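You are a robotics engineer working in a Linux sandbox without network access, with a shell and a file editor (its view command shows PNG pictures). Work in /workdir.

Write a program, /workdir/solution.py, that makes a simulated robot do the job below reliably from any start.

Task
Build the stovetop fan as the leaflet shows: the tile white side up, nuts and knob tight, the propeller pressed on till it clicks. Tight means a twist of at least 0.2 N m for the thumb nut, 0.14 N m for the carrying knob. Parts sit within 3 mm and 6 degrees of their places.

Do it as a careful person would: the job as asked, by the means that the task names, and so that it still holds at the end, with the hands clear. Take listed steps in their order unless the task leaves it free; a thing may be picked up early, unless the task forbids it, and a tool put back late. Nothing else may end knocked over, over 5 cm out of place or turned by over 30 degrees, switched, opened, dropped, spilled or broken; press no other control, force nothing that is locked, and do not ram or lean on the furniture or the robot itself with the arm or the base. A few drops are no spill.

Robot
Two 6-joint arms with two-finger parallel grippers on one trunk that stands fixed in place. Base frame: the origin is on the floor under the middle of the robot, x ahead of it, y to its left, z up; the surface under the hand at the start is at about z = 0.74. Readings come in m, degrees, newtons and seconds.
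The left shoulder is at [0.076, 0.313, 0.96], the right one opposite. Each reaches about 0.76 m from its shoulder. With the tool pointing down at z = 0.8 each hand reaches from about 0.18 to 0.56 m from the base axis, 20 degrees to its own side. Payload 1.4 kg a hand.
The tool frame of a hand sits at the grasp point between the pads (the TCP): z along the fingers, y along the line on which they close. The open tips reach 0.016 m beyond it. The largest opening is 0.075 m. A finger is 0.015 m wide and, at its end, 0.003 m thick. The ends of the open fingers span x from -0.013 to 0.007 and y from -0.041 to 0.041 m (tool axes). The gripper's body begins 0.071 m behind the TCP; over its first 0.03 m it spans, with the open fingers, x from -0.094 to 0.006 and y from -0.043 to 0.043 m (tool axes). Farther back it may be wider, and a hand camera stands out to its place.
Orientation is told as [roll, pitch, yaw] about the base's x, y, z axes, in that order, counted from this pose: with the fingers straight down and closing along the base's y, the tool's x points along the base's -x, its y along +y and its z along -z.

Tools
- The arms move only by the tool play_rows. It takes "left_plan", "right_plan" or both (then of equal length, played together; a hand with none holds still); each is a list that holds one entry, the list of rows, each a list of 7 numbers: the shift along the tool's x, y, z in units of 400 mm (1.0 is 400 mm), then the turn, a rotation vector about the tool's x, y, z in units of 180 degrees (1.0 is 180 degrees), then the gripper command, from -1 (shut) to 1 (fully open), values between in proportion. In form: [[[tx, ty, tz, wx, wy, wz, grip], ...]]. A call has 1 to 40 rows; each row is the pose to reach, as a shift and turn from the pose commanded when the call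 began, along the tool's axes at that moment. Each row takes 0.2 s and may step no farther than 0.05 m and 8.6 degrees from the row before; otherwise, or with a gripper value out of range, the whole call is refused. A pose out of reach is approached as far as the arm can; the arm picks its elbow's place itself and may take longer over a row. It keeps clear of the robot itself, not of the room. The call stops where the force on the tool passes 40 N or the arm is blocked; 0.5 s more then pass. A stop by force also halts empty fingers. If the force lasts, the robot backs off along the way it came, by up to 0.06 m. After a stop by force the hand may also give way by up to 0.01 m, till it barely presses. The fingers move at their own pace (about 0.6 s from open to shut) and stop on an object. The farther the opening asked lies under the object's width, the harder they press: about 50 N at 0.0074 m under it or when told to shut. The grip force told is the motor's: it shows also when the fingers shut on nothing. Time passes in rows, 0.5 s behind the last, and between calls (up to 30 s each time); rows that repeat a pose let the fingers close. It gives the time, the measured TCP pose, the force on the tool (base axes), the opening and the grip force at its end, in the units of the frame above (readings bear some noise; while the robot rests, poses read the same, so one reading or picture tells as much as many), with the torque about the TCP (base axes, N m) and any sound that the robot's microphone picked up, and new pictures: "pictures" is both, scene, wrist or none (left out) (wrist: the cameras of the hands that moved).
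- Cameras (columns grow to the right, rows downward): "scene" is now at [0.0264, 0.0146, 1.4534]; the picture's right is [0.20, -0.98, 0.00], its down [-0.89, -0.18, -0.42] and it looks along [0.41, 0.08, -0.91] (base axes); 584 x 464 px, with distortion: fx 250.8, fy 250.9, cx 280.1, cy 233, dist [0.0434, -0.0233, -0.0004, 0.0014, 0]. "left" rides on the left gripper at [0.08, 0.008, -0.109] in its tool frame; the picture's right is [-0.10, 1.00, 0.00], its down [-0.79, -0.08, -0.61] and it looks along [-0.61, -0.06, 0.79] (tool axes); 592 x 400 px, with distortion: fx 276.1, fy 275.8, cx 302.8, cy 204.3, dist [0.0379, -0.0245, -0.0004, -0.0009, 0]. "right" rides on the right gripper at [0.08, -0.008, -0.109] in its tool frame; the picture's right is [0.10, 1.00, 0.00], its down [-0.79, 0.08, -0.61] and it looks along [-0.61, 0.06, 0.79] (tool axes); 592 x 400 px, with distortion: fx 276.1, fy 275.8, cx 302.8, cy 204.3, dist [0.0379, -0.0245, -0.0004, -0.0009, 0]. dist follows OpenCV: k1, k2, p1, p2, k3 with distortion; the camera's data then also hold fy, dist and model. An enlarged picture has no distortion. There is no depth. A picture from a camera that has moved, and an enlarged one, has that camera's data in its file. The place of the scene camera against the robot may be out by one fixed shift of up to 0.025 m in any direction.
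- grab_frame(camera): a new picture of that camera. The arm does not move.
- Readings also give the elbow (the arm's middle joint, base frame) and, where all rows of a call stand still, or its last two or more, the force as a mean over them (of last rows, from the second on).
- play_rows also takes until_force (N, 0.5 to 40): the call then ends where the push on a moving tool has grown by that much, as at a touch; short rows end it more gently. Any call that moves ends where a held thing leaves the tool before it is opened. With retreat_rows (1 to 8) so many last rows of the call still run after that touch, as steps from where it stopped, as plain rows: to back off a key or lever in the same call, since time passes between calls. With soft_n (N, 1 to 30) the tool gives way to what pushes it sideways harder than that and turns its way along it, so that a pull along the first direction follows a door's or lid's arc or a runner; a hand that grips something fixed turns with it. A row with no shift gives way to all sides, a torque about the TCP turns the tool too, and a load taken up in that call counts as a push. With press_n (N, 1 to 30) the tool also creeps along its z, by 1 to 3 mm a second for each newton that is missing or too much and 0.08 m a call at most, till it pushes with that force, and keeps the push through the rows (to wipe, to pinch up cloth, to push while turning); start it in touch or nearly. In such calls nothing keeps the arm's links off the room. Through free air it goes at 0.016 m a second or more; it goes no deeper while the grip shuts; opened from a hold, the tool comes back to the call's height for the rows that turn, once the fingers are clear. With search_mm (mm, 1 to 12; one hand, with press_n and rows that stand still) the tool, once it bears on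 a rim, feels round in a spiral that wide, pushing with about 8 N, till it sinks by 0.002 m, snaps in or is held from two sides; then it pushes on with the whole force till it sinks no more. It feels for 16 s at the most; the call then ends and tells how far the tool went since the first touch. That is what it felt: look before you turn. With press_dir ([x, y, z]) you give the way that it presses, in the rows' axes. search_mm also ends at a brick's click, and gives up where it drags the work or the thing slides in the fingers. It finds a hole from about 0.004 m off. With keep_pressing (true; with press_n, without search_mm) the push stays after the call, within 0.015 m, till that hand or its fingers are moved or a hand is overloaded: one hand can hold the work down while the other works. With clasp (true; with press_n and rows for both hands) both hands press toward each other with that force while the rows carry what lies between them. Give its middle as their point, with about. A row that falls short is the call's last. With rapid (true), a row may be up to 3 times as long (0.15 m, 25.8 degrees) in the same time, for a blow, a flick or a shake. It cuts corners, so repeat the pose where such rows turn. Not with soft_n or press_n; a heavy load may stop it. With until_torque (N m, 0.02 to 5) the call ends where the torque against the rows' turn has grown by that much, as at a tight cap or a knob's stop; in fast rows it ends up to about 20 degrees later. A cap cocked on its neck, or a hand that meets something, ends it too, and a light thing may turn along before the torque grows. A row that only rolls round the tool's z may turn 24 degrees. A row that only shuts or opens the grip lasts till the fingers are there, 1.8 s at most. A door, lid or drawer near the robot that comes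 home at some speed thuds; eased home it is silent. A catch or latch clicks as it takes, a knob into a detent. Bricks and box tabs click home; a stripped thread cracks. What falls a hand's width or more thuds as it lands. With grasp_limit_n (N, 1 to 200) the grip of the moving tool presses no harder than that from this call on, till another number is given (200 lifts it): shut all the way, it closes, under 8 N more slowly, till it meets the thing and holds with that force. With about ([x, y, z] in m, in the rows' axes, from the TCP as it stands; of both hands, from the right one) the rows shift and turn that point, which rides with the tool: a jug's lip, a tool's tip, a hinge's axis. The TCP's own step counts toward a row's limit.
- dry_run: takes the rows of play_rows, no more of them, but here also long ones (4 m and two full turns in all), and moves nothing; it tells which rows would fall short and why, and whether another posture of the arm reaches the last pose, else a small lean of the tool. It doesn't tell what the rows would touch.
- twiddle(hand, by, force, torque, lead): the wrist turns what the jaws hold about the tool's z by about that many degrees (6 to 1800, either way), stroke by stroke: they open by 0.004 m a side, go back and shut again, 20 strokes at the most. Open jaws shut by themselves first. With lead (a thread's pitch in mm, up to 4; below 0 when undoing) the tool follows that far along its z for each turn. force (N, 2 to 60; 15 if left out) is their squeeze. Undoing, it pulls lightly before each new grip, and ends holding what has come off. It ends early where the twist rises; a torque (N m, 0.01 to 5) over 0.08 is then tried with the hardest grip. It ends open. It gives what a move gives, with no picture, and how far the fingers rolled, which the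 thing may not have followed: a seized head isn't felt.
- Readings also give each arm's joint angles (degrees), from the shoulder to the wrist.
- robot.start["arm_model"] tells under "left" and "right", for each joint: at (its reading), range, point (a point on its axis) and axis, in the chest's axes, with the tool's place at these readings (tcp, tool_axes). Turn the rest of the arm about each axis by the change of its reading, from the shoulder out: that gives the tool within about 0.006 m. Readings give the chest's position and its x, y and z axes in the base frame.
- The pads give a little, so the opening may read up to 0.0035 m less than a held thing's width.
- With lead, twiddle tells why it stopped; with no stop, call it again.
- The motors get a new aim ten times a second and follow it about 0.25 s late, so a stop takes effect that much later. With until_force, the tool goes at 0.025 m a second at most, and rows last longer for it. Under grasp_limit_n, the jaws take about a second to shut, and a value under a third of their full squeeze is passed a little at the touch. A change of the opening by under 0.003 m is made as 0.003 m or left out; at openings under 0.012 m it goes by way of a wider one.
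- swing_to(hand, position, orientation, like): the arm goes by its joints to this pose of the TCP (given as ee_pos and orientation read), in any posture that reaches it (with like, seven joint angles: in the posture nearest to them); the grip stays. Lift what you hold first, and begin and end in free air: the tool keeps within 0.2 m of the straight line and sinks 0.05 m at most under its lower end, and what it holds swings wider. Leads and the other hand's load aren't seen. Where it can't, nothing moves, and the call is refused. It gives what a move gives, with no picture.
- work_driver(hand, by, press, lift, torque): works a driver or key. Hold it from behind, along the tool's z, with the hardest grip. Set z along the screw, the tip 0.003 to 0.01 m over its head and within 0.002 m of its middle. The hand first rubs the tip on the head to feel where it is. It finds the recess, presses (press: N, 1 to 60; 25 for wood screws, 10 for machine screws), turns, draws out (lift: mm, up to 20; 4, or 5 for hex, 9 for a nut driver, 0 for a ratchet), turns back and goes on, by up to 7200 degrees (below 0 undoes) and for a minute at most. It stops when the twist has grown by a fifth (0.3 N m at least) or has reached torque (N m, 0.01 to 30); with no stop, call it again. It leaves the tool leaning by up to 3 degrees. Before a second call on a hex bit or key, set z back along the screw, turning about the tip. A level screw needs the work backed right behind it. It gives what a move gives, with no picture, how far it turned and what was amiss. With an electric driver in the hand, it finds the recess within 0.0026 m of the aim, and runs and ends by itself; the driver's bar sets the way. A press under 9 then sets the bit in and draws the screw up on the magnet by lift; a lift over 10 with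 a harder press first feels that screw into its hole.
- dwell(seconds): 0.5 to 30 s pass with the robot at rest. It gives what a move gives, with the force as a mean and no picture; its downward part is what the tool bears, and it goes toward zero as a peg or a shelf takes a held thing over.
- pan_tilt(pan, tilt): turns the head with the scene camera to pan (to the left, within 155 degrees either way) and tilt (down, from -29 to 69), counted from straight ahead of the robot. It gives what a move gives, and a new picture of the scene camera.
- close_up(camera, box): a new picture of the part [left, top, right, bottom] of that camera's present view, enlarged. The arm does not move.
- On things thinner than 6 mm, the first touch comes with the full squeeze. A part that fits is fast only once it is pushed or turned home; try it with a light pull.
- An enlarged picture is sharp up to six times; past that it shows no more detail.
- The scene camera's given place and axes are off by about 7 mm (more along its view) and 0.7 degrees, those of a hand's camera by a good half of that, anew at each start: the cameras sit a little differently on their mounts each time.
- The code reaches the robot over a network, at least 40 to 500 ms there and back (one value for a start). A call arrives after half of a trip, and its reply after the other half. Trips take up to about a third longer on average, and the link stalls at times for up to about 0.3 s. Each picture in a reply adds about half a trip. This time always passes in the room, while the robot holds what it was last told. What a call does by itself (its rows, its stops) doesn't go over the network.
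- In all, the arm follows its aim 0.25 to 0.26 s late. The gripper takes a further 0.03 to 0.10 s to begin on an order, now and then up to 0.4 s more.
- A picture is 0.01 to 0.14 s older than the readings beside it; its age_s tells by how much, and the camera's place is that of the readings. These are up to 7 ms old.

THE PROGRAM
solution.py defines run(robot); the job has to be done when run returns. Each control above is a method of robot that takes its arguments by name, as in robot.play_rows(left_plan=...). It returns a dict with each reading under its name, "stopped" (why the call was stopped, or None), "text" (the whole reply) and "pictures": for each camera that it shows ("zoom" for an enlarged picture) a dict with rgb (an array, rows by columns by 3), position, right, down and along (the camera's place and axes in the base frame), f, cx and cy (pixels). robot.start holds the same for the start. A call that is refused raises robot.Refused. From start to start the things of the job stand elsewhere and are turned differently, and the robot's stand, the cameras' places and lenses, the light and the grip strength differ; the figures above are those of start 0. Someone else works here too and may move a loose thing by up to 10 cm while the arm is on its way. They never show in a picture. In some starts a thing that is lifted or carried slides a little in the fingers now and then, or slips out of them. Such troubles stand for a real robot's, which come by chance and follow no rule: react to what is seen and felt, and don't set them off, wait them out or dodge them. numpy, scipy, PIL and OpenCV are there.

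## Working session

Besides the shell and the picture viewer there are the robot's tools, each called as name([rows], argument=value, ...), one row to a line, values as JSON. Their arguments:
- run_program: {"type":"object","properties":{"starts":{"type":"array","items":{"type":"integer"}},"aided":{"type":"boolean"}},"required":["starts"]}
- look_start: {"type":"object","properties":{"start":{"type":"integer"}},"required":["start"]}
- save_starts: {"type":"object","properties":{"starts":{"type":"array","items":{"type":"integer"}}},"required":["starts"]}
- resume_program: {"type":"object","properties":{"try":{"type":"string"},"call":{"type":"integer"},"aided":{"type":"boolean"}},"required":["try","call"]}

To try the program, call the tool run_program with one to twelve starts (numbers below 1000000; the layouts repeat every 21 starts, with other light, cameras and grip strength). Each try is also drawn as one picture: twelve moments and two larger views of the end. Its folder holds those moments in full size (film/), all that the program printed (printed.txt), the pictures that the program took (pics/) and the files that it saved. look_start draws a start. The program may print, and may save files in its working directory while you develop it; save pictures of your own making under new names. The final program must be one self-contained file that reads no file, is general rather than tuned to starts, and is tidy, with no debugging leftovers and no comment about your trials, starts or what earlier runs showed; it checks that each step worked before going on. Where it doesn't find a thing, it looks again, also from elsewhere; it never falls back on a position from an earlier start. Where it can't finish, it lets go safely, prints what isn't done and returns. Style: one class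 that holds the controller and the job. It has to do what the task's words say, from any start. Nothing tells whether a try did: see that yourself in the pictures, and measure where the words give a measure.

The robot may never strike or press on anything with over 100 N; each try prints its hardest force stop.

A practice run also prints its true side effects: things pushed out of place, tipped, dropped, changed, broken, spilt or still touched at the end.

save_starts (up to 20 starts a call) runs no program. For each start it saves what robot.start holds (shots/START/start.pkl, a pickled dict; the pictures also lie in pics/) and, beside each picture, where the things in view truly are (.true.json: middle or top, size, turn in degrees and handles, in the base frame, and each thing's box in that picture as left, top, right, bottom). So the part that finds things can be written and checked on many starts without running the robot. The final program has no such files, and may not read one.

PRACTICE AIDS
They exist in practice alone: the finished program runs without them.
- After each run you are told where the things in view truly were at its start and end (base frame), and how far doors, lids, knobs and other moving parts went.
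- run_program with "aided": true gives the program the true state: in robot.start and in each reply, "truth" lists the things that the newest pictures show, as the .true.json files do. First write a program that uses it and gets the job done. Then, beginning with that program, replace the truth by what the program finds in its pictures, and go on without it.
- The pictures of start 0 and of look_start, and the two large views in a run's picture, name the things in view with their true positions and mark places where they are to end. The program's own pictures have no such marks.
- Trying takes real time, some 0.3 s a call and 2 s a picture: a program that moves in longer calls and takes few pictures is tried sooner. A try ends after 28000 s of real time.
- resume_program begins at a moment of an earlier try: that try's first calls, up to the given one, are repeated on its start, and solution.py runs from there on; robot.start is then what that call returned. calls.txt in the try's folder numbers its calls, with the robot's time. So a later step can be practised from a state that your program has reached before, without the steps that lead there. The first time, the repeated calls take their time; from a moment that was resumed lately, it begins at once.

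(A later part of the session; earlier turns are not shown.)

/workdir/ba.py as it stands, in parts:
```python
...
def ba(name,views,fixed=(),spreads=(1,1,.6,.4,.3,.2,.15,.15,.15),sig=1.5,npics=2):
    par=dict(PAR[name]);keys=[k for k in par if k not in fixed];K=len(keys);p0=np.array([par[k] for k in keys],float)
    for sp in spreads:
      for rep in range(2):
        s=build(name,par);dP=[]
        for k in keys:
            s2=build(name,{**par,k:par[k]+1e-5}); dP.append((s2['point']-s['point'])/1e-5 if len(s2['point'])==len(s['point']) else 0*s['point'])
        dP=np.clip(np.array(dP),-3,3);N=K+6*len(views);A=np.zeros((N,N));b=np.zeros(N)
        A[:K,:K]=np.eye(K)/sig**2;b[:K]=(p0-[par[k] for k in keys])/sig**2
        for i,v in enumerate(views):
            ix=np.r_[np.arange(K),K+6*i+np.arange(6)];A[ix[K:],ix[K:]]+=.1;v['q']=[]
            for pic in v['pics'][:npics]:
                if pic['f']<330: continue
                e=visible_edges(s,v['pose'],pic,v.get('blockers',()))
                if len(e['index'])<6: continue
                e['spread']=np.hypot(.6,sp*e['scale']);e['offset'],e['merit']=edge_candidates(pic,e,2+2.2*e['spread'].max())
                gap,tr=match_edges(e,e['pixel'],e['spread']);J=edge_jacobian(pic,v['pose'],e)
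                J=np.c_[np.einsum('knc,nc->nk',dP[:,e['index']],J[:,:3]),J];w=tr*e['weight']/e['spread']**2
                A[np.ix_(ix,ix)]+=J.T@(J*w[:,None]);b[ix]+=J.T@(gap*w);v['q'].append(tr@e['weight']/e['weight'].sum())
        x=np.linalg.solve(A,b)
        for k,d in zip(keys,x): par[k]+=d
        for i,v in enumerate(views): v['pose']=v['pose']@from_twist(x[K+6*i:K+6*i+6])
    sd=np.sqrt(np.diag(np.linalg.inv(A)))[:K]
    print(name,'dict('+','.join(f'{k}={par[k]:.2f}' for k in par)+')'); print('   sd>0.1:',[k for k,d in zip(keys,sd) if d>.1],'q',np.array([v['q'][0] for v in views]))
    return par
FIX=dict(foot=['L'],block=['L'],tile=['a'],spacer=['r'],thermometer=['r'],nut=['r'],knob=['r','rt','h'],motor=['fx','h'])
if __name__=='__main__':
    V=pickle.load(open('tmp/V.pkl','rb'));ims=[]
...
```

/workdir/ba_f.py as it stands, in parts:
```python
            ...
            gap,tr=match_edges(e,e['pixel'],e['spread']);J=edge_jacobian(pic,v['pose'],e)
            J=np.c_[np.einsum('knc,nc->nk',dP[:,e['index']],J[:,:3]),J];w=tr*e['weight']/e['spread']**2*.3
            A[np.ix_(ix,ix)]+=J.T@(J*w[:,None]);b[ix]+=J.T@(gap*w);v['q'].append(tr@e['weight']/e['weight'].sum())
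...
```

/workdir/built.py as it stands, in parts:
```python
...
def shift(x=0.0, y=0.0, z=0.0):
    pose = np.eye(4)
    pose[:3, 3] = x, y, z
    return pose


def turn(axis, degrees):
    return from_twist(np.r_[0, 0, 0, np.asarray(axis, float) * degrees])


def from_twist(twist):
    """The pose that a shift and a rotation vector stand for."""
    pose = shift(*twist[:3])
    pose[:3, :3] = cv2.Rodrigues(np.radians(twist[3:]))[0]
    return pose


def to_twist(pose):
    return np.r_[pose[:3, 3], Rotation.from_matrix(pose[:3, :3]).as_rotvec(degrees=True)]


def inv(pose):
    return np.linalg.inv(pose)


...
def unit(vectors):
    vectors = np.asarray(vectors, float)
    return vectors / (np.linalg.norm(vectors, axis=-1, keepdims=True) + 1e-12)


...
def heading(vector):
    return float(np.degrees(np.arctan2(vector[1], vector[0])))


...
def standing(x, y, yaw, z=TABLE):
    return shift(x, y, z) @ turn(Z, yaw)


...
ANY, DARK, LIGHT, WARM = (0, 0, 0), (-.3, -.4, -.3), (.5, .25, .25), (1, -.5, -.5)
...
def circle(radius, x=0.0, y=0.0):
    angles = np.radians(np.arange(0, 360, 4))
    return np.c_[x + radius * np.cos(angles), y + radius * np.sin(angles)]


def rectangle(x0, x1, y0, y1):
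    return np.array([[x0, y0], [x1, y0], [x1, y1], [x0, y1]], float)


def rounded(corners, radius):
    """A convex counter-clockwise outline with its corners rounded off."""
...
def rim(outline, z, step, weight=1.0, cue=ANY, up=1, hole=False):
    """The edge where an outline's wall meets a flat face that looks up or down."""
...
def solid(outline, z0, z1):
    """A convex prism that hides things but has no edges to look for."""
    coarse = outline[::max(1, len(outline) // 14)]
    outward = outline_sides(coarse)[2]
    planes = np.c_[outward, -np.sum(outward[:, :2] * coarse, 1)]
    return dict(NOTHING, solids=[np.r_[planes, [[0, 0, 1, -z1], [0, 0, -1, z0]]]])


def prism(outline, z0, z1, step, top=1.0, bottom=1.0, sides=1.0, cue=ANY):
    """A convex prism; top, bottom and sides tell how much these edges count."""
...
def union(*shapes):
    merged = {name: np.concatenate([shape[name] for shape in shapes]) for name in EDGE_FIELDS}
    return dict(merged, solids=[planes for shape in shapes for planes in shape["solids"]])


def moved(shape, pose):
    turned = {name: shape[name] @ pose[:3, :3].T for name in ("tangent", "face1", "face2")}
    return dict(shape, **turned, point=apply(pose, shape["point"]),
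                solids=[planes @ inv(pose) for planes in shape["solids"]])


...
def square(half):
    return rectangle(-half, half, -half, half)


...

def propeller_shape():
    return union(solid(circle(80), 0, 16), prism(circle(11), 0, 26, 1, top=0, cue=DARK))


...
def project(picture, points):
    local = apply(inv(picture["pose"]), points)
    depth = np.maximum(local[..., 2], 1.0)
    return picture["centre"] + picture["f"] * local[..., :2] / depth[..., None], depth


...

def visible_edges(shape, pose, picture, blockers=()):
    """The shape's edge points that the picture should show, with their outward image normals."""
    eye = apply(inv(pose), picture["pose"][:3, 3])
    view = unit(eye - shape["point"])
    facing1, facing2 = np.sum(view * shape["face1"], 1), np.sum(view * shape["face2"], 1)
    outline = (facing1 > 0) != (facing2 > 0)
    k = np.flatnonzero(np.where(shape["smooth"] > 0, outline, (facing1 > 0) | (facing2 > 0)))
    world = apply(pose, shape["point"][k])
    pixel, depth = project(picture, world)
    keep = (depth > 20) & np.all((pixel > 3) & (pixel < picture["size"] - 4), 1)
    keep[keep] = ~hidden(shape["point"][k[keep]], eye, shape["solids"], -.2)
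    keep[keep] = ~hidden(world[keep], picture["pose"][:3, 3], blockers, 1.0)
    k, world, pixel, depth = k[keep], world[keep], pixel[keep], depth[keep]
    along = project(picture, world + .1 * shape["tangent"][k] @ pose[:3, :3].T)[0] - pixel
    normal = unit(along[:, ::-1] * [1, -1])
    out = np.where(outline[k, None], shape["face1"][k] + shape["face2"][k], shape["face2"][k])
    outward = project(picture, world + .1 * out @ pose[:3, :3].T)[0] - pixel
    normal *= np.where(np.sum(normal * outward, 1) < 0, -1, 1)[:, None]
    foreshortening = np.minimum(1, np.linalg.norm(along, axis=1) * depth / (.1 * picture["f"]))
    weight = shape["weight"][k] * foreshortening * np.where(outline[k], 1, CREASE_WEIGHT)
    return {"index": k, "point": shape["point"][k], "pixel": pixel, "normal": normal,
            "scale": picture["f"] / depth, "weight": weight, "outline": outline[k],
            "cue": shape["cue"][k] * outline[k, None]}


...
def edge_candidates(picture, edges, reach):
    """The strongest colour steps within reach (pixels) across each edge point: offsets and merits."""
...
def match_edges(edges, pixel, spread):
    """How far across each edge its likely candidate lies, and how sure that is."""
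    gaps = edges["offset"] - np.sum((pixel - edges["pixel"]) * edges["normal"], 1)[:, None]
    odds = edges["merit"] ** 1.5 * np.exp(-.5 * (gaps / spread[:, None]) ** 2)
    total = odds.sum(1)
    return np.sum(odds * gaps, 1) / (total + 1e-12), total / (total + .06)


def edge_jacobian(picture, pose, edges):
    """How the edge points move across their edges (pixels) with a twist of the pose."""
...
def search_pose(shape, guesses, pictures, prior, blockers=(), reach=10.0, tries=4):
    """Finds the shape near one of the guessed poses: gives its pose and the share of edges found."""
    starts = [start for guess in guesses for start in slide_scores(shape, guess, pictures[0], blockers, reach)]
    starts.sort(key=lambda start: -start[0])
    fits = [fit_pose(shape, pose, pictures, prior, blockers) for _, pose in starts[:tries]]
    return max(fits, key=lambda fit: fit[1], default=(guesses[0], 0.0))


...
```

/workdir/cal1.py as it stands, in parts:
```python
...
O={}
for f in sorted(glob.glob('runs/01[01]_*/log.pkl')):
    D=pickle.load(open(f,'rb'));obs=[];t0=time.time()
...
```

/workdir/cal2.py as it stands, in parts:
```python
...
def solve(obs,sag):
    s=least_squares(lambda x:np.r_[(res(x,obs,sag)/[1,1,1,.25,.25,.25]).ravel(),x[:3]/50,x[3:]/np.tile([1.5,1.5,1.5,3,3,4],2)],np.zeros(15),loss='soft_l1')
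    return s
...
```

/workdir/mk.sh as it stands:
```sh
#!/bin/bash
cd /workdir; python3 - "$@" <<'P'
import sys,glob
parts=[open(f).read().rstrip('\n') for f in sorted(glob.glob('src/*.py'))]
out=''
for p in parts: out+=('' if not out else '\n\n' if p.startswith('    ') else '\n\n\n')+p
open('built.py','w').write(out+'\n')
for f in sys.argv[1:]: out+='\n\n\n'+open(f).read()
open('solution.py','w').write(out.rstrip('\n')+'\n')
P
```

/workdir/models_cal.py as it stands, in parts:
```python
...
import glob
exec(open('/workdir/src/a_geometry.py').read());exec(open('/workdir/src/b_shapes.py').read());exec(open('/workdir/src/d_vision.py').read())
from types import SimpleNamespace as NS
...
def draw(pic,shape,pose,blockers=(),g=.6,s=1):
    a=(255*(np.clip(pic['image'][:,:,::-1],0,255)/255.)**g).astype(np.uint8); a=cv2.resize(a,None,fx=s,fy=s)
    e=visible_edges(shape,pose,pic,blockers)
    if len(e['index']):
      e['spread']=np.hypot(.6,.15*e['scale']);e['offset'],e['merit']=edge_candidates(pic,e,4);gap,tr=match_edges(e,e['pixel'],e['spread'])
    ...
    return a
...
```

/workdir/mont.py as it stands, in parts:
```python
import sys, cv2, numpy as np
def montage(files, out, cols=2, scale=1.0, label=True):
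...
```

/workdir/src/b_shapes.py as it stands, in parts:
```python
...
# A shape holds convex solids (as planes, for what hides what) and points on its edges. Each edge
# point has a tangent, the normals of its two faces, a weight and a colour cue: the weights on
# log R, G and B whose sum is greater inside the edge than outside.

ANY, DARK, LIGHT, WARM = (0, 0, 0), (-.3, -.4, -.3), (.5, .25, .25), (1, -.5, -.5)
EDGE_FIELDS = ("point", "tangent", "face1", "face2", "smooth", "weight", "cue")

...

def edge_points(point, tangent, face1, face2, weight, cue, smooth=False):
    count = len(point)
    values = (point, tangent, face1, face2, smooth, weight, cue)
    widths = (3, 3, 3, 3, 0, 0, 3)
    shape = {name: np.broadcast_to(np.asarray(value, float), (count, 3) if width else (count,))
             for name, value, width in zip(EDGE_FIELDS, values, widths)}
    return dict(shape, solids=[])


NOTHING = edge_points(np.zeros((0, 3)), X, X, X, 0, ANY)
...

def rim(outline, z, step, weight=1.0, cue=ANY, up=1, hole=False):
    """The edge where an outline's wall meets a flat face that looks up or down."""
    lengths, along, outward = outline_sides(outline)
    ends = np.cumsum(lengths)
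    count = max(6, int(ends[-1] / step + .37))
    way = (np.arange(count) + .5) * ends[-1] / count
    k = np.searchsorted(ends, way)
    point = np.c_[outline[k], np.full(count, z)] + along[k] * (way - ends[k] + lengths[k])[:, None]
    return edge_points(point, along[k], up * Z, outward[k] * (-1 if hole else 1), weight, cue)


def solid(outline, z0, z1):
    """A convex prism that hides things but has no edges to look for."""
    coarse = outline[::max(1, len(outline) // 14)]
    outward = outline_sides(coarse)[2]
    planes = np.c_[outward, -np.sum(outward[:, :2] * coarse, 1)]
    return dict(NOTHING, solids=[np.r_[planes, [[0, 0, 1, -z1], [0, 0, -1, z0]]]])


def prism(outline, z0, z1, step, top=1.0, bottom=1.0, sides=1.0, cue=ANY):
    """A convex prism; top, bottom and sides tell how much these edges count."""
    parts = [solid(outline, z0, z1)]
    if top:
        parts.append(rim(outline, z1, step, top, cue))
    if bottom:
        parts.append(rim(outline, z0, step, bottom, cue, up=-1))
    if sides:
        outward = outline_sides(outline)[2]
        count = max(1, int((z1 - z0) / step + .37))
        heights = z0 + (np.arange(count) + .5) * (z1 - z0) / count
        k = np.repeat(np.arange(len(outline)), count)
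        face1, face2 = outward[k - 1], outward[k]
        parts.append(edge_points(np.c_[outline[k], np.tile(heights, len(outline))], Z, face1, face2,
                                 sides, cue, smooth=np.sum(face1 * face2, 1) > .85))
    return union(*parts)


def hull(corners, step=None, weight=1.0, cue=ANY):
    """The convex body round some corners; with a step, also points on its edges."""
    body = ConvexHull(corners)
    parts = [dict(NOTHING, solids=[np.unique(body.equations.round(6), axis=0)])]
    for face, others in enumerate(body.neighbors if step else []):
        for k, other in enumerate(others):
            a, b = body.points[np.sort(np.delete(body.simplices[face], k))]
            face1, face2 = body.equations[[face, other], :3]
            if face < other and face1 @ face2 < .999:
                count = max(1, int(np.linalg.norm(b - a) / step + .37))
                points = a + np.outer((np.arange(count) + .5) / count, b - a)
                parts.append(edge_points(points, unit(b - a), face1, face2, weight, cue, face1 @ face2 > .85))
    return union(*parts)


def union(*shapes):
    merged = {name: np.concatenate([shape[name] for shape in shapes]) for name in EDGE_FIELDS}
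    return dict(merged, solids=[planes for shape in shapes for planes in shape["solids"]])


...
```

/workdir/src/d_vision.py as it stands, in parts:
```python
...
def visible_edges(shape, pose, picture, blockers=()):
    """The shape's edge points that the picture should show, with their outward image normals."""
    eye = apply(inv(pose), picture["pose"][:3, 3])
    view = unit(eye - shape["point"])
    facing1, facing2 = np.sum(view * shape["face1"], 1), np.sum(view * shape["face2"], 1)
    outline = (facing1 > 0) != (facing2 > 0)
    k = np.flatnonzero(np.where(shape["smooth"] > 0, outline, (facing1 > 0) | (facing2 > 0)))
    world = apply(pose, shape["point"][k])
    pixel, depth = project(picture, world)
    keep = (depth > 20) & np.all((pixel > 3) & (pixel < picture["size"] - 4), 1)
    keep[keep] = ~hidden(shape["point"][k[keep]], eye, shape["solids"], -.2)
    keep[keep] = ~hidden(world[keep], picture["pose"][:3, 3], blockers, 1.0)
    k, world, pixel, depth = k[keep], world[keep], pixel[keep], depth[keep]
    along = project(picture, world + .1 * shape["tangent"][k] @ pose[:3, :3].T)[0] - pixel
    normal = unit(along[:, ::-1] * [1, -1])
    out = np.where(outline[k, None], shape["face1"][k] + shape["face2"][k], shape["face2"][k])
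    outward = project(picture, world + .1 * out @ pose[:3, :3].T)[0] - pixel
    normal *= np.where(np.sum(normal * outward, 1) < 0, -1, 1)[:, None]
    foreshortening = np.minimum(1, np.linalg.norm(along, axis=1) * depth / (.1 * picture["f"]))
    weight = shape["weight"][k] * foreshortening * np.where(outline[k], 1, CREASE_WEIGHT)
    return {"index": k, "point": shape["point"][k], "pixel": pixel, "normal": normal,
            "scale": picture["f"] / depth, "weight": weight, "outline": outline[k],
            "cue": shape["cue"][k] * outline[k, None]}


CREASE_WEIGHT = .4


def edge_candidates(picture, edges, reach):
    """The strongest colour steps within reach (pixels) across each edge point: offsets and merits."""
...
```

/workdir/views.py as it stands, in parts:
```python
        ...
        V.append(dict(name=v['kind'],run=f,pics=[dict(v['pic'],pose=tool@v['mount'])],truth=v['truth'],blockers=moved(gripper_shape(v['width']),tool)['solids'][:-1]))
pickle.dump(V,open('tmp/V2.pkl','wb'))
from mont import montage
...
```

View /workdir/tmp/m.png

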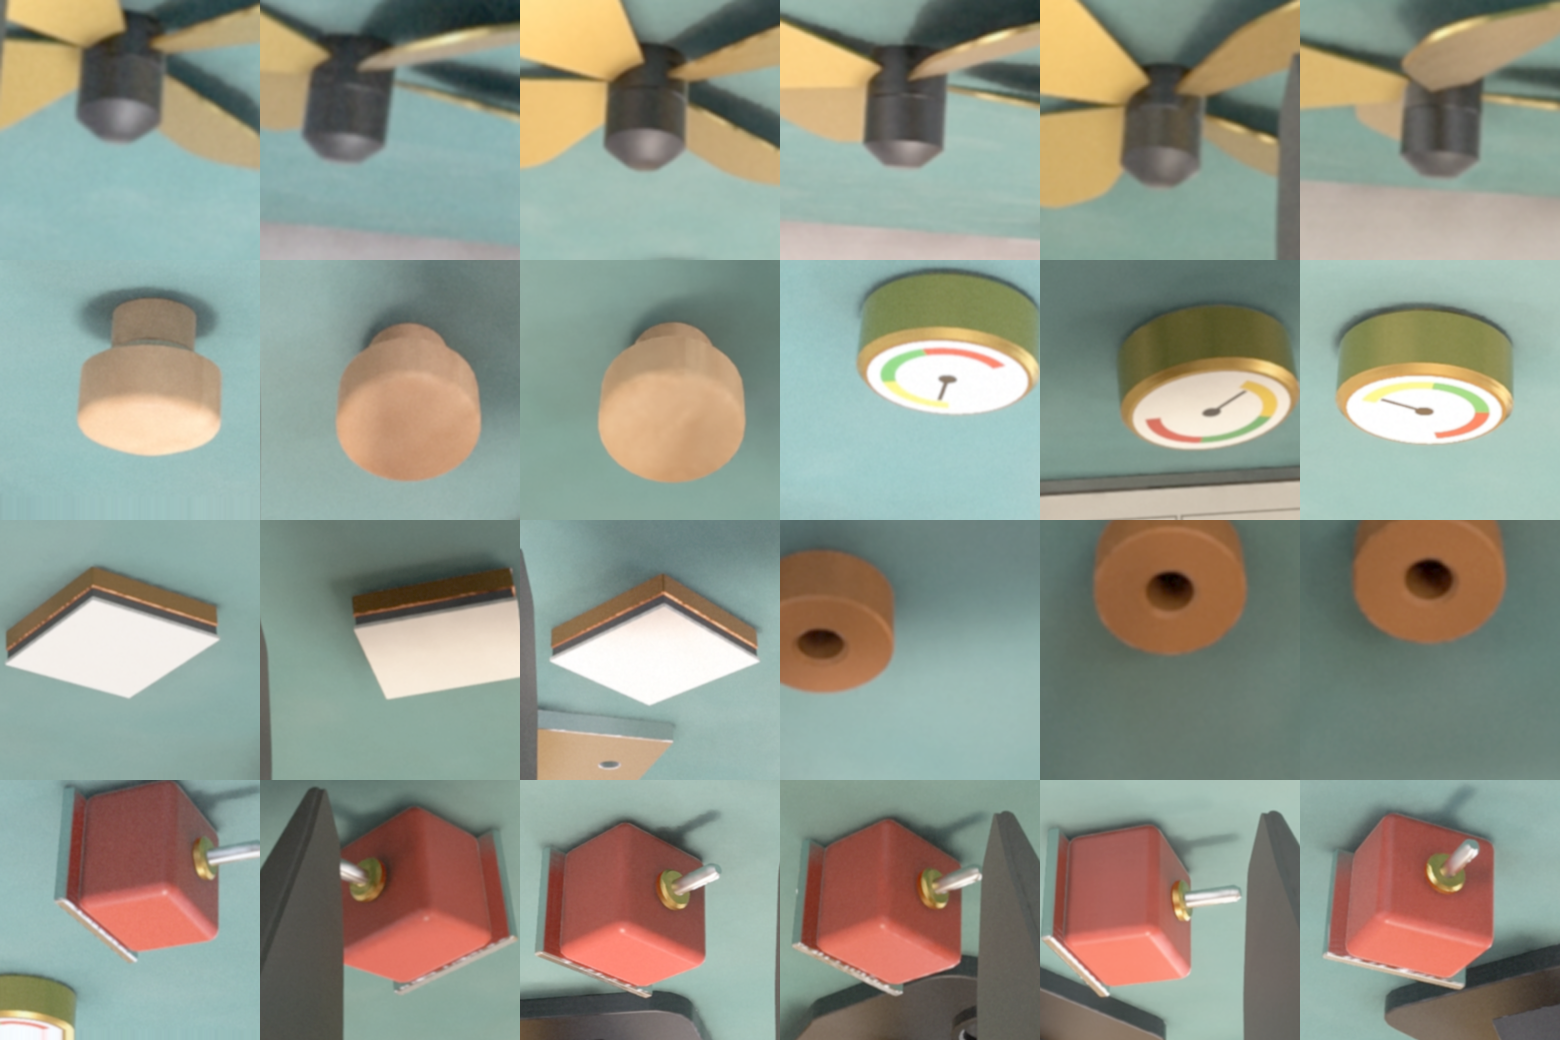

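```bash
cd /workdir; cat > models2.py <<'E'
from built import *
from types import SimpleNamespace as NS
exec('def draw'+open('/workdir/models_cal.py').read().split('def draw')[1].split('def truth_pose')[0])
PAR={
'foot':dict(L=74.7,W=25.7,H=73.2,Hb=66.5,bx=64.8,by=49.9,bm=-30.2,fx=40,fy=-86.8,br=14,bh=7.3,sx=60,sr=3,sh=102,fo=24.2,fi=21.1,fh=1.5,ry=-57.8,ro=23.1,ri=20,rh=11.1),
'block':dict(L=75,W=25.9,H=6.3,hx=60,hr=3.6,fx=23.9,fy=25.9,ft=2.3,fh=87.8,bx=23.8,by=8.9,bh=91.5,sr=2.85,sh=100,px=23.3,pi=15.8,py=32.7,pb=36.1,pf=39.4,pt=69,pl=29.5),
'tile':dict(a=20,h=10,h0=9,b=20,h1=6),
'spacer':dict(r=11,h=10,ri=3.5),
'thermometer':dict(r=19,h=13,rd=17,hd=15),
'nut':dict(r=13.1,h=14,ri=3.1),
'knob':dict(r=15,h0=13,h1=26,rn=9),
'motor':dict(fx=19,ft=2,h=30,bx=14.7,by=25,bz=14.7,sr=2,sl=42,cr=4.5,cl=27),
'propeller':dict(r=10,h=25,rt=4,ht=31,z=8,pitch=25,c0=4,c1=9,c2=14,c3=16,c4=15,c5=13,c6=7,R=80,th=1.5),
}
def foot(p):
    base=rounded([(p.bx,p.by),(-p.bx,p.by),(-p.bx,p.bm),(-p.fx,p.fy),(p.fx,p.fy),(p.bx,p.bm)],p.br)
    return union(prism(base,0,p.bh,3,cue=DARK),solid(rectangle(-24,24,-15,15),8,66),solid(rectangle(-38,38,-15,15),8,16),solid(rectangle(-36,36,-15,15),56,66),
        prism(rectangle(-p.L,p.L,-p.W,p.W),p.Hb,p.H,2.5,cue=DARK),
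        *[prism(circle(p.sr,x),p.H,p.sh,1.5,top=0,bottom=0,cue=LIGHT) for x in(-p.sx,p.sx)],
        rim(square(p.fo),p.H+p.fh,3,.3),rim(square(p.fi),p.H+p.fh,3,.3,hole=True),
        rim(circle(p.ro,0,p.ry),p.rh,3,.3),rim(circle(p.ri,0,p.ry),p.rh,3,.3,hole=True))
def block(p):
    xs=np.linspace(-p.fx+p.ft/2,p.fx-p.ft/2,7)
    return union(prism(rectangle(-p.L,p.L,-p.W,p.W),0,p.H,2.5,bottom=.3,sides=.3),*[rim(circle(p.hr,x),p.H,1.2,hole=True) for x in(-p.hx,p.hx)],
      prism(rectangle(-p.fx,p.fx,-p.fy,p.fy),p.H,p.fh-.3,3,top=0,bottom=0,sides=.4),
      *[rim(rectangle(x-p.ft/2,x+p.ft/2,-p.fy,p.fy),p.fh,3,.5) for x in xs],
      prism(rectangle(-p.bx,p.bx,-p.by,p.by),p.fh,p.bh,2,bottom=0,sides=0),
      prism(circle(p.sr),p.bh,p.sh,1.5,top=0,bottom=0),
      *[prism(rectangle(a,b,-p.py,-p.pl),p.pf,p.pt,2,bottom=0,cue=DARK) for a,b in((-p.px,-p.pi),(p.pi,p.px))],
      prism(rectangle(-p.px,p.px,-p.py,-p.fy),p.pb,p.pf,2,cue=DARK))
def tile(p):
    return union(prism(square(p.a),p.h0,p.h,1.5,bottom=0,sides=0,cue=LIGHT),prism(square(p.b),0,p.h1,1.5,top=0,cue=WARM))
def spacer(p):
    return union(prism(circle(p.r),0,p.h,.9,cue=WARM),rim(circle(p.ri),p.h,.9,hole=True))
def thermometer(p):
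    return union(prism(circle(p.r),0,p.h,1.5,top=0,cue=WARM),rim(circle(p.rd),p.hd,1.2,2.5,cue=LIGHT))
def nut(p):
    return union(prism(circle(p.r),0,p.h,1,cue=WARM),rim(circle(p.ri),p.h,.7,hole=True))
def knob(p):
    return union(prism(circle(p.rn),0,p.h0,1,top=0,cue=WARM),prism(circle(p.r),p.h0,p.h1,1,cue=WARM))
def motor(p):
    F=shift(0,0,15)@turn(X,90)
    return union(prism(rectangle(-p.fx,p.fx,-p.ft,0),0,p.h,1.2,bottom=0,sides=.3),prism(rectangle(-p.bx,p.bx,-p.by,-p.ft),15-p.bz,15+p.bz,1.2,cue=WARM),
      moved(union(prism(circle(p.sr),p.cl,p.sl,1,bottom=0),rim(circle(p.cr),p.cl,1,.5)),F))
def propeller(p):
    side=np.c_[[10,25,40,52,64,75,p.R],[p.c0,p.c1,p.c2,p.c3,p.c4,p.c5,p.c6]]
    blade=moved(prism(np.r_[side*[1,-1],side[::-1]],-p.th/2,p.th/2,3,sides=0,cue=WARM),shift(z=p.z)@turn(X,p.pitch))
    return union(*[moved(blade,turn(Z,a)) for a in (0,90,180,270)],prism(circle(p.r),0,p.h,1,bottom=.3,cue=DARK),rim(circle(p.rt),p.ht,1,.5,cue=DARK))
FUN=dict(foot=foot,block=block,tile=tile,spacer=spacer,thermometer=thermometer,nut=nut,knob=knob,motor=motor,propeller=propeller)
def build(n,par=None): return FUN[n](NS(**(par or PAR[n])))
E
cat > ba2.py <<'E'
from models2 import *; import pickle,time,sys; from mont import montage
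np.set_printoptions(precision=2,suppress=True,linewidth=200)
def ba(name,views,fixed=(),spreads=(1,1,.6,.4,.3,.2,.15,.15),sig=1.5,par=None):
    par=dict(par or PAR[name]);keys=[k for k in par if k not in fixed];K=len(keys);p0=np.array([par[k] for k in keys],float)
    for sp in spreads:
      for rep in range(2):
        s=build(name,par);dP=[]
        for k in keys:
            s2=build(name,{**par,k:par[k]+1e-5}); dP.append((s2['point']-s['point'])/1e-5 if len(s2['point'])==len(s['point']) else 0*s['point'])
        dP=np.clip(np.array(dP),-3,3);N=K+6*len(views);A=np.zeros((N,N));b=np.zeros(N)
        sg=np.array([5 if k=='pitch' else sig for k in keys]);A[:K,:K]=np.diag(1/sg**2);b[:K]=(p0-[par[k] for k in keys])/sg**2
        for i,v in enumerate(views):
            ix=np.r_[np.arange(K),K+6*i+np.arange(6)];v['q']=[]
            pr=1/np.array(v.get('prior',[20,20,1.5,.5,.5,10]))**2;P=v['pose'];E=standing(P[0,3],P[1,3],heading(P[:3,0]))
            A[ix[K:],ix[K:]]+=pr;b[ix[K:]]+=pr*to_twist(inv(P)@E)*('prior' not in v)
            for pic in v['pics']:
                e=visible_edges(s,v['pose'],pic,v.get('blockers',()))
                if len(e['index'])<6: v['q'].append(0);continue
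                e['spread']=np.hypot(.6,sp*e['scale']);e['offset'],e['merit']=edge_candidates(pic,e,2+2.2*e['spread'].max())
                gap,tr=match_edges(e,e['pixel'],e['spread']);J=edge_jacobian(pic,v['pose'],e)
                J=np.c_[np.einsum('knc,nc->nk',dP[:,e['index']],J[:,:3]),J];w=tr*e['weight']/e['spread']**2*.3
                A[np.ix_(ix,ix)]+=J.T@(J*w[:,None]);b[ix]+=J.T@(gap*w);v['q'].append(tr@e['weight']/e['weight'].sum())
        x=np.linalg.solve(A,b)
        for k,d in zip(keys,x): par[k]+=d
        for i,v in enumerate(views): v['pose']=v['pose']@from_twist(x[K+6*i:K+6*i+6])
    sd=np.sqrt(np.diag(np.linalg.inv(A)))[:K]
    print(f"'{name}':dict("+','.join(f'{k}={par[k]:.2f}' for k in par)+'),'); print('   sd>0.1:',[k for k,d in zip(keys,sd) if d>.1],'q',np.percentile([v['q'][0] for v in views],[0,10,50,100]),'z',np.mean([v['pose'][2,3] for v in views]).round(2),np.std([v['pose'][2,3] for v in views]).round(2))
    return par
if __name__=='__main__':
    V=pickle.load(open('tmp/V2.pkl','rb'));ims=[]
    for name in sys.argv[1:]:
        vs=[v for v in V if v['name']==name];s=build(name)
        for v in vs:
            v['pics']=[dict(p,image=p['image'].astype(np.float32)) for p in v['pics']]
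            G=[v['truth']@turn(Z,g) for g in ((-3,0,3) if name in('foot','block','motor','tile') else (0,) if name!='propeller' else range(0,90,6))]
            v['pose'],v['q0']=search_pose(s,G,v['pics'],[20,20,2,.7,.7,5],v['blockers'],reach=22,tries=6)
            v['pics']=[{k:a for k,a in p.items() if isinstance(k,str)} for p in v['pics']]
        if name in('spacer','propeller'): print([(v['run'][14:16],*(v['pose']-v['truth'])[:3,3].round(0).astype(int).tolist(),round(float(v['q0']),2)) for v in vs[::2]])
        vs=[v for v in vs if v['q0']>(.4 if name!='propeller' else .25)];par=ba(name,vs,['L']*(name in('foot','block')));s=build(name,par)
        for v in vs[1::len(vs)//3][:3]: ims.append(draw(v['pics'][0],s,v['pose'],v['blockers']))
    montage(ims,'tmp/m.png',3,.85)
E
python3 ba2.py propeller spacer motor
```

```text
[('1/', -15, -7, -4, 0.45), ('1/', -15, -8, -6, 0.42), ('12', -3, 0, 2, 0.46), ('12', -2, -2, 1, 0.46), ('16', -3, 8, 0, 0.55), ('16', -5, -4, 2, 0.51), ('3/', 2, 0, 3, 0.46), ('3/', 4, -3, 2, 0.44), ('5/', -6, -4, -1, 0.45), ('5/', -10, -6, 7, 0.47)]
'propeller':dict(r=10.46,h=25.34,rt=7.01,ht=28.93,z=7.43,pitch=17.05,c0=5.64,c1=11.02,c2=16.69,c3=19.36,c4=18.12,c5=15.17,c6=8.29,R=78.96,th=0.31),
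   sd>0.1: ['h', 'rt', 'ht', 'z', 'c5', 'c6', 'R'] q [0.65 0.67 0.75 0.82] z 738.91 2.17
[('1/', -9, -10, -5, 0.84), ('1/', -2, -4, -6, 0.54), ('0/', 1, 11, -7, 0.63), ('0/', -2, 11, -6, 0.5), ('12', -13, -16, -15, 0.06), ('12', 11, 10, -8, 0.79), ('16', 12, -2, -4, 0.8), ('16', 3, 5, -2, 0.85), ('3/', 12, -1, -5, 0.83), ('3/', 6, 2, -4, 0.85), ('5/', -2, -4, -5, 0.85), ('5/', -1, -4, -5, 0.85)]
'spacer':dict(r=10.96,h=9.19,ri=3.44),
   sd>0.1: [] q [0.88 0.89 0.9  0.9 ] z 740.0 1.27
'motor':dict(fx=18.50,ft=-0.04,h=29.13,bx=14.56,by=23.66,bz=13.83,sr=1.32,sl=39.19,cr=4.95,cl=26.52),
   sd>0.1: ['sl', 'cl'] q [0.57 0.65 0.69 0.8 ] z 739.9 1.63
```

View /workdir/tmp/m.png

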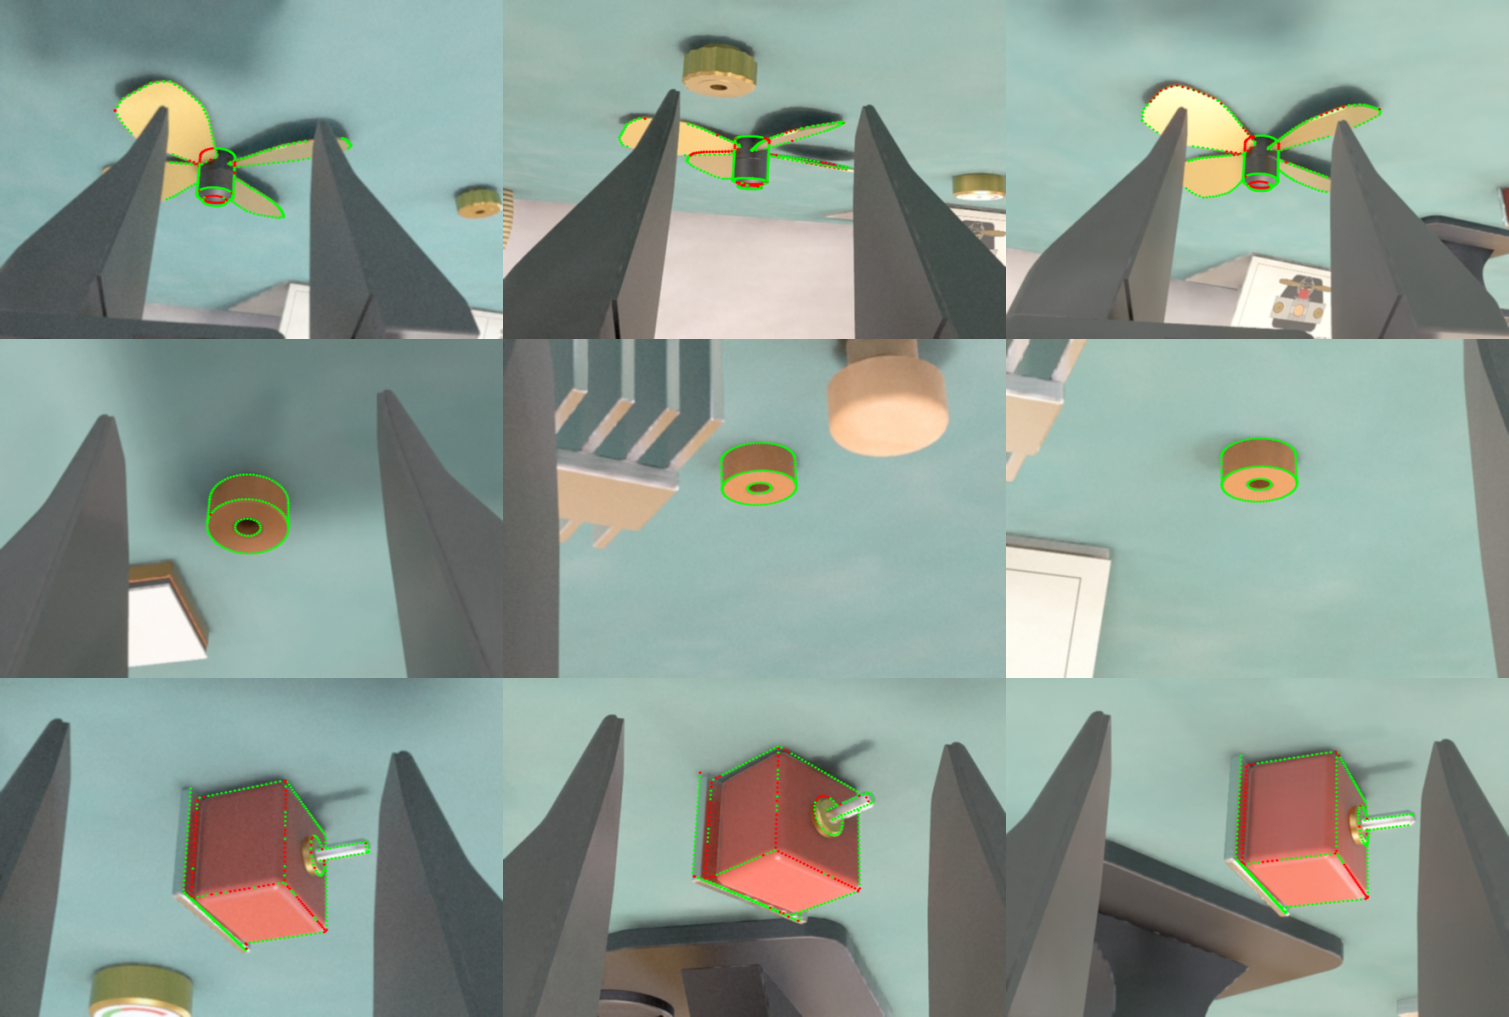

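```bash
cd /workdir; python3 - <<'E'
s=open('src/b_shapes.py').read()
s=s.replace('''# point has a tangent, the normals of its two faces, a weight and a colour cue: the weights on
# log R, G and B whose sum is greater inside the edge than outside.''','''# point has a tangent, the normals of its two faces, a weight, the share of that weight which is
# left when both faces show, and a colour cue: the weights on log R, G and B whose sum is greater
# inside the outline than outside.''')
s=s.replace('"smooth", "weight"','"crease", "weight"').replace('weight, cue, smooth=False):','weight, cue, crease=.4):').replace('face2, smooth, weight, cue)','face2, crease, weight, cue)')
s=s.replace('up=1, hole=False):','up=1, hole=False, crease=.4):').replace('(-1 if hole else 1), weight, cue)','(-1 if hole else 1), weight, cue, crease)')
s=s.replace('smooth=np.sum(face1 * face2, 1) > .85))','crease=.4 * (np.sum(face1 * face2, 1) < .85)))')
i=s.index('def hull');j=s.index('def union')
s=s[:i]+'''def hull(corners):
    """The convex solid round some corners."""
    return dict(NOTHING, solids=[np.unique(ConvexHull(corners).equations.round(6), axis=0)])


def rounded_box(halves, radius, step, cue):
    parts = []
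    for k in range(3):
        a, b, c = np.roll(halves, -k)
        edges = prism(rounded(rectangle(-a, a, -b, b), radius), radius - c, c - radius, step, 0, 0, cue=cue)
        parts.append(moved(edges, turn(unit([1, 1, 1]), 120 * k)))
    return union(*parts)


'''+s[j:]
s=s.replace("coarse = outline[::max(1, len(outline) // 14)]","coarse = outline[::1 + len(outline) // 16 * 3 // 2 if len(outline) < 50 else 6]") if False else s
open('src/b_shapes.py','w').write(s)
s=open('src/d_vision.py').read()
s=s.replace('np.where(shape["smooth"] > 0, outline, (facing1 > 0) | (facing2 > 0))','outline | ((facing1 > 0) & (shape["crease"] > 0))').replace('1, CREASE_WEIGHT)','1, shape["crease"][k])').replace('CREASE_WEIGHT = .4\n\n\n','')
open('src/d_vision.py','w').write(s)
s=open('models2.py').read()
i=s.index('def motor');j=s.index('FUN=')
s=s[:i]+'''def motor(p):
    F=shift(0,0,15)@turn(X,90)
    return union(prism(rectangle(-p.fx,p.fx,-p.ft,0),15-p.fh,15+p.fh,1.2,top=.6,bottom=0,sides=.15),moved(rounded_box([p.bx,p.by,p.bz],p.br,1.2,WARM),shift(0,-p.bc,15)),
      moved(union(prism(circle(p.sr),p.cl,p.sl,1,bottom=0,sides=.5,top=.3),rim(circle(p.cr),p.cl,1,.5)),F))
def propeller(p):
    side=np.c_[[10,25,40,52,64,74,78,p.R],[p.c0,p.c1,p.c2,p.c3,p.c4,p.c5,p.c6,p.c7]]
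    blade=moved(prism(np.r_[side*[1,-1],side[::-1]],-p.th/2,p.th/2,3,sides=0,cue=WARM),shift(z=p.z)@turn(X,p.pitch))
    blade['crease']=blade['crease']*0
    return union(*[moved(blade,turn(Z,a)) for a in (0,90,180,270)],prism(circle(p.r),0,p.h,1,top=0,bottom=.3,cue=DARK),rim(circle(p.r),p.h,1,cue=DARK,crease=0),rim(circle(p.rt),p.ht,1,.5,cue=DARK,crease=0))
'''+s[j:]
s=s.replace("dict(fx=19,ft=2,h=30,bx=14.7,by=25,bz=14.7,sr=2,sl=42,cr=4.5,cl=27)","dict(fx=19,ft=2,fh=15,bx=15,by=12,bz=15,bc=14,br=2.5,sr=2,sl=43,cr=5,cl=28)")
s=s.replace("dict(r=10,h=25,rt=4,ht=31,z=8,pitch=25,c0=4,c1=9,c2=14,c3=16,c4=15,c5=13,c6=7,R=80,th=1.5)","dict(r=10.5,h=25.3,rt=5,ht=30.5,z=8,pitch=18,c0=5.6,c1=11,c2=16.7,c3=19.4,c4=18.1,c5=15.5,c6=11.5,c7=6,R=80,th=1)")
s=s.replace("'spacer':dict(r=11,h=10,ri=3.5)","'spacer':dict(r=10.96,h=9.19,ri=3.44)")
open('models2.py','w').write(s)
s=open('ba2.py').read()
s=s.replace("        if name in('spacer','propeller'): print(","        if 0: print(").replace(";s=build(name,par)\n        for v in vs[1",";s=build(name,par)\n        if name=='spacer': print([(v['run'][14:16],*(v['pose']-v['truth'])[:3,3].round(0).astype(int).tolist()) for v in vs[::2]])\n        for v in vs[1")
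s=s.replace("['L']*(name in('foot','block'))","dict(foot=['L'],block=['L'],motor=['ft'],propeller=['th','R']).get(name,[])").replace("montage(ims,'tmp/m.png',3,.85)","montage(ims[::3]+ims[1::3],'tmp/m.png',len(ims)//3,.85 if len(ims)<10 else .64)")
open('ba2.py','w').write(s)
E
./mk.sh; python3 ba2.py  spacer foot block; python3 ba2.py nut knob thermometer tile; cp tmp/m.png tmp/m2.png;  python3 ba2.py propeller motor
```

```text
'spacer':dict(r=10.96,h=9.19,ri=3.44),
   sd>0.1: [] q [0.88 0.88 0.89 0.9 ] z 740.0 1.27
[('1/', -11, -7, 0), ('1/', -13, -5, 1), ('0/', -10, 8, 0), ('0/', -11, 7, 0), ('12', 0, 1, 0), ('16', 5, 3, 2), ('16', 1, 6, 2), ('3/', 6, 2, -1), ('3/', 4, 3, -1), ('5/', -3, -2, -1), ('5/', -2, -1, -1)]
'foot':dict(L=74.70,W=25.65,H=73.19,Hb=66.46,bx=64.88,by=49.95,bm=-30.00,fx=39.92,fy=-86.85,br=13.95,bh=6.90,sx=60.13,sr=3.07,sh=102.00,fo=24.97,fi=22.75,fh=1.85,ry=-58.03,ro=20.78,ri=20.76,rh=10.20),
   sd>0.1: ['bm', 'br', 'sh'] q [0.48 0.64 0.72 0.85] z 740.04 0.89
'block':dict(L=75.00,W=26.07,H=6.18,hx=60.04,hr=3.30,fx=23.86,fy=25.90,ft=2.46,fh=87.61,bx=23.82,by=8.99,bh=91.25,sr=1.96,sh=100.00,px=23.44,pi=16.02,py=32.65,pb=35.98,pf=39.46,pt=67.39,pl=25.80),
   sd>0.1: ['H', 'hx', 'fh', 'bx', 'bh', 'sh', 'pb', 'pf', 'pt', 'pl'] q [0.68 0.71 0.75 0.83] z 739.1 2.17
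'nut':dict(r=13.72,h=9.12,ri=2.07),
   sd>0.1: [] q [0.71 0.74 0.8  0.84] z 740.19 1.84
'knob':dict(r=14.90,h0=13.55,h1=25.06,rn=9.02),
   sd>0.1: [] q [0.5  0.71 0.78 0.83] z 740.07 1.74
'thermometer':dict(r=18.83,h=13.00,rd=16.49,hd=14.09),
   sd>0.1: ['h'] q [0.79 0.86 0.89 0.91] z 739.93 1.2
'tile':dict(a=20.17,h=9.56,h0=9.00,b=19.77,h1=6.00),
   sd>0.1: ['h0', 'h1'] q [0.76 0.79 0.89 0.91] z 739.89 1.89
'propeller':dict(r=10.49,h=25.65,rt=7.42,ht=28.85,z=7.35,pitch=17.61,c0=5.47,c1=10.80,c2=16.47,c3=19.40,c4=18.15,c5=16.09,c6=11.89,c7=6.18,R=80.00,th=1.00),
   sd>0.1: ['h', 'rt', 'ht', 'z', 'c6', 'c7'] q [0.67 0.72 0.79 0.86] z 737.84 1.81
'motor':dict(fx=18.63,ft=2.00,fh=13.76,bx=14.72,by=12.05,bz=15.04,bc=14.55,br=2.49,sr=1.26,sl=42.77,cr=4.94,cl=29.06),
   sd>0.1: ['bz', 'br', 'sl', 'cl'] q [0.66 0.72 0.77 0.86] z 739.63 2.46
```

View /workdir/tmp/m.png

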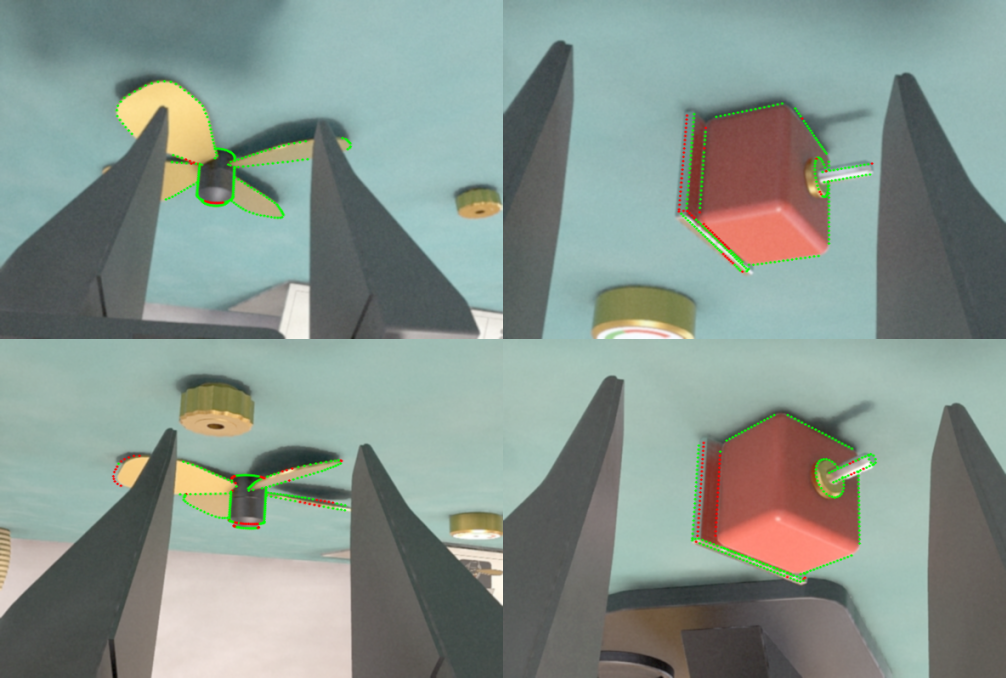

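View /workdir/tmp/m2.png

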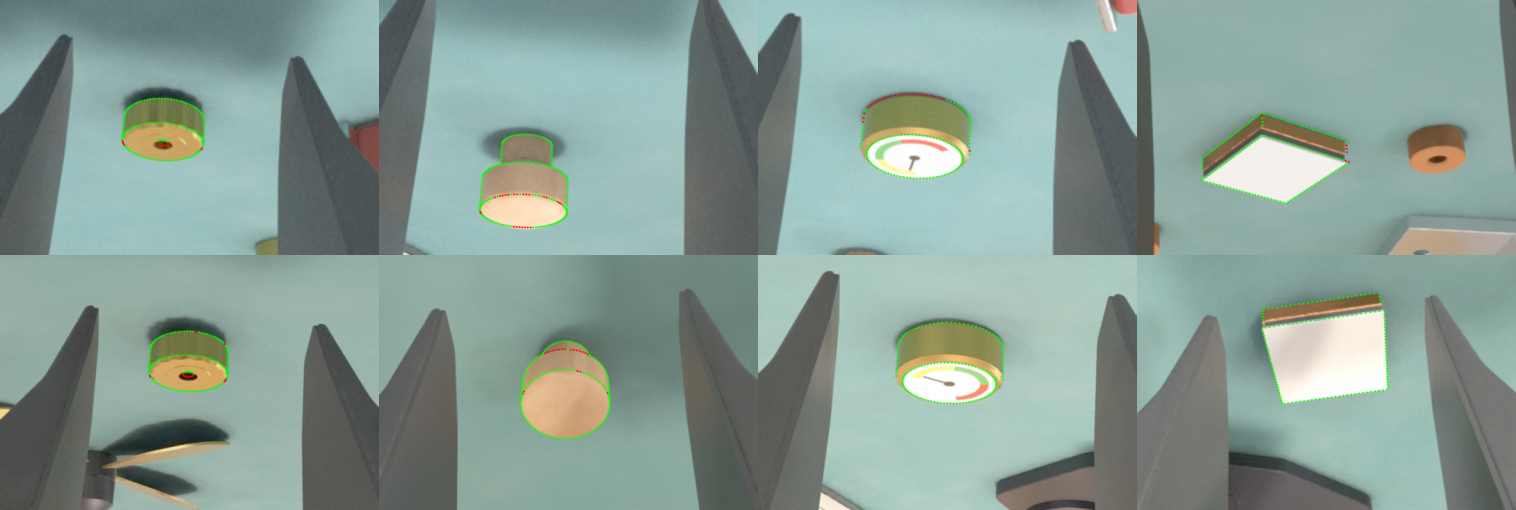

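```bash
cd /workdir; python3 - <<'E'
s=open('models2.py').read()
s=s.replace("return union(prism(circle(p.r),0,p.h,1,cue=WARM),rim(circle(p.ri),p.h,.7,hole=True))","return union(prism(circle(p.r),p.h0,p.h1,1,cue=WARM),rim(circle(p.ri),p.h,.7,hole=True))")
s=s.replace("'nut':dict(r=13.1,h=14,ri=3.1)","'nut':dict(r=13.2,h=14,ri=3.1,h0=4,h1=13.2)")
open('models2.py','w').write(s)
s=open('ba2.py').read()
s=s.replace("propeller=['th','R']","propeller=['th'],nut=['h']")
open('ba2.py','w').write(s)
E
python3 ba2.py nut propeller
cat > t.py <<'E'
from built import *; import pickle,glob,json
from mont import montage
np.set_printoptions(precision=2,suppress=True,linewidth=200)
ims=[];C={}
for f in sorted(glob.glob('runs/01[01]_*/log.pkl')):
    D=pickle.load(open(f,'rb'));x,y=np.mgrid[880:200:-1,640:-640:-1];P=np.stack([x,y,0*x+750],-1);o=np.zeros(P.shape,np.float32)
    for p in D['scene'][:8]:
        u=project(p,P)[0].astype(np.float32);m=np.all((u>1)&(u<p['size']-2),-1);o[m]=cv2.remap(p['image'],u,None,cv2.INTER_LINEAR)[m]
    ims.append(o[:,:,::-1].astype(np.uint8));np.save(f.replace('log.pkl','ortho.npy'),o.astype(np.uint8))
print([int(p['f']) for p in D['scene']])
montage(ims[:6],'tmp/m.png',2,.62)
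E
python3 t.py
```

```text
'nut':dict(r=13.40,h=14.00,ri=3.12,h0=4.05,h1=12.87),
   sd>0.1: [] q [0.77 0.79 0.84 0.87] z 739.93 1.61
'propeller':dict(r=10.38,h=25.55,rt=7.29,ht=28.76,z=7.44,pitch=17.63,c0=5.45,c1=10.77,c2=16.47,c3=19.18,c4=17.86,c5=15.47,c6=10.08,c7=5.72,R=78.85,th=1.00),
   sd>0.1: ['h', 'rt', 'ht', 'z', 'c5', 'c6', 'c7', 'R'] q [0.69 0.72 0.79 0.85] z 739.16 2.08
[1020, 1210, 1200, 1095, 1263, 1495, 1480, 1274, 1627, 1612, 1693]
```

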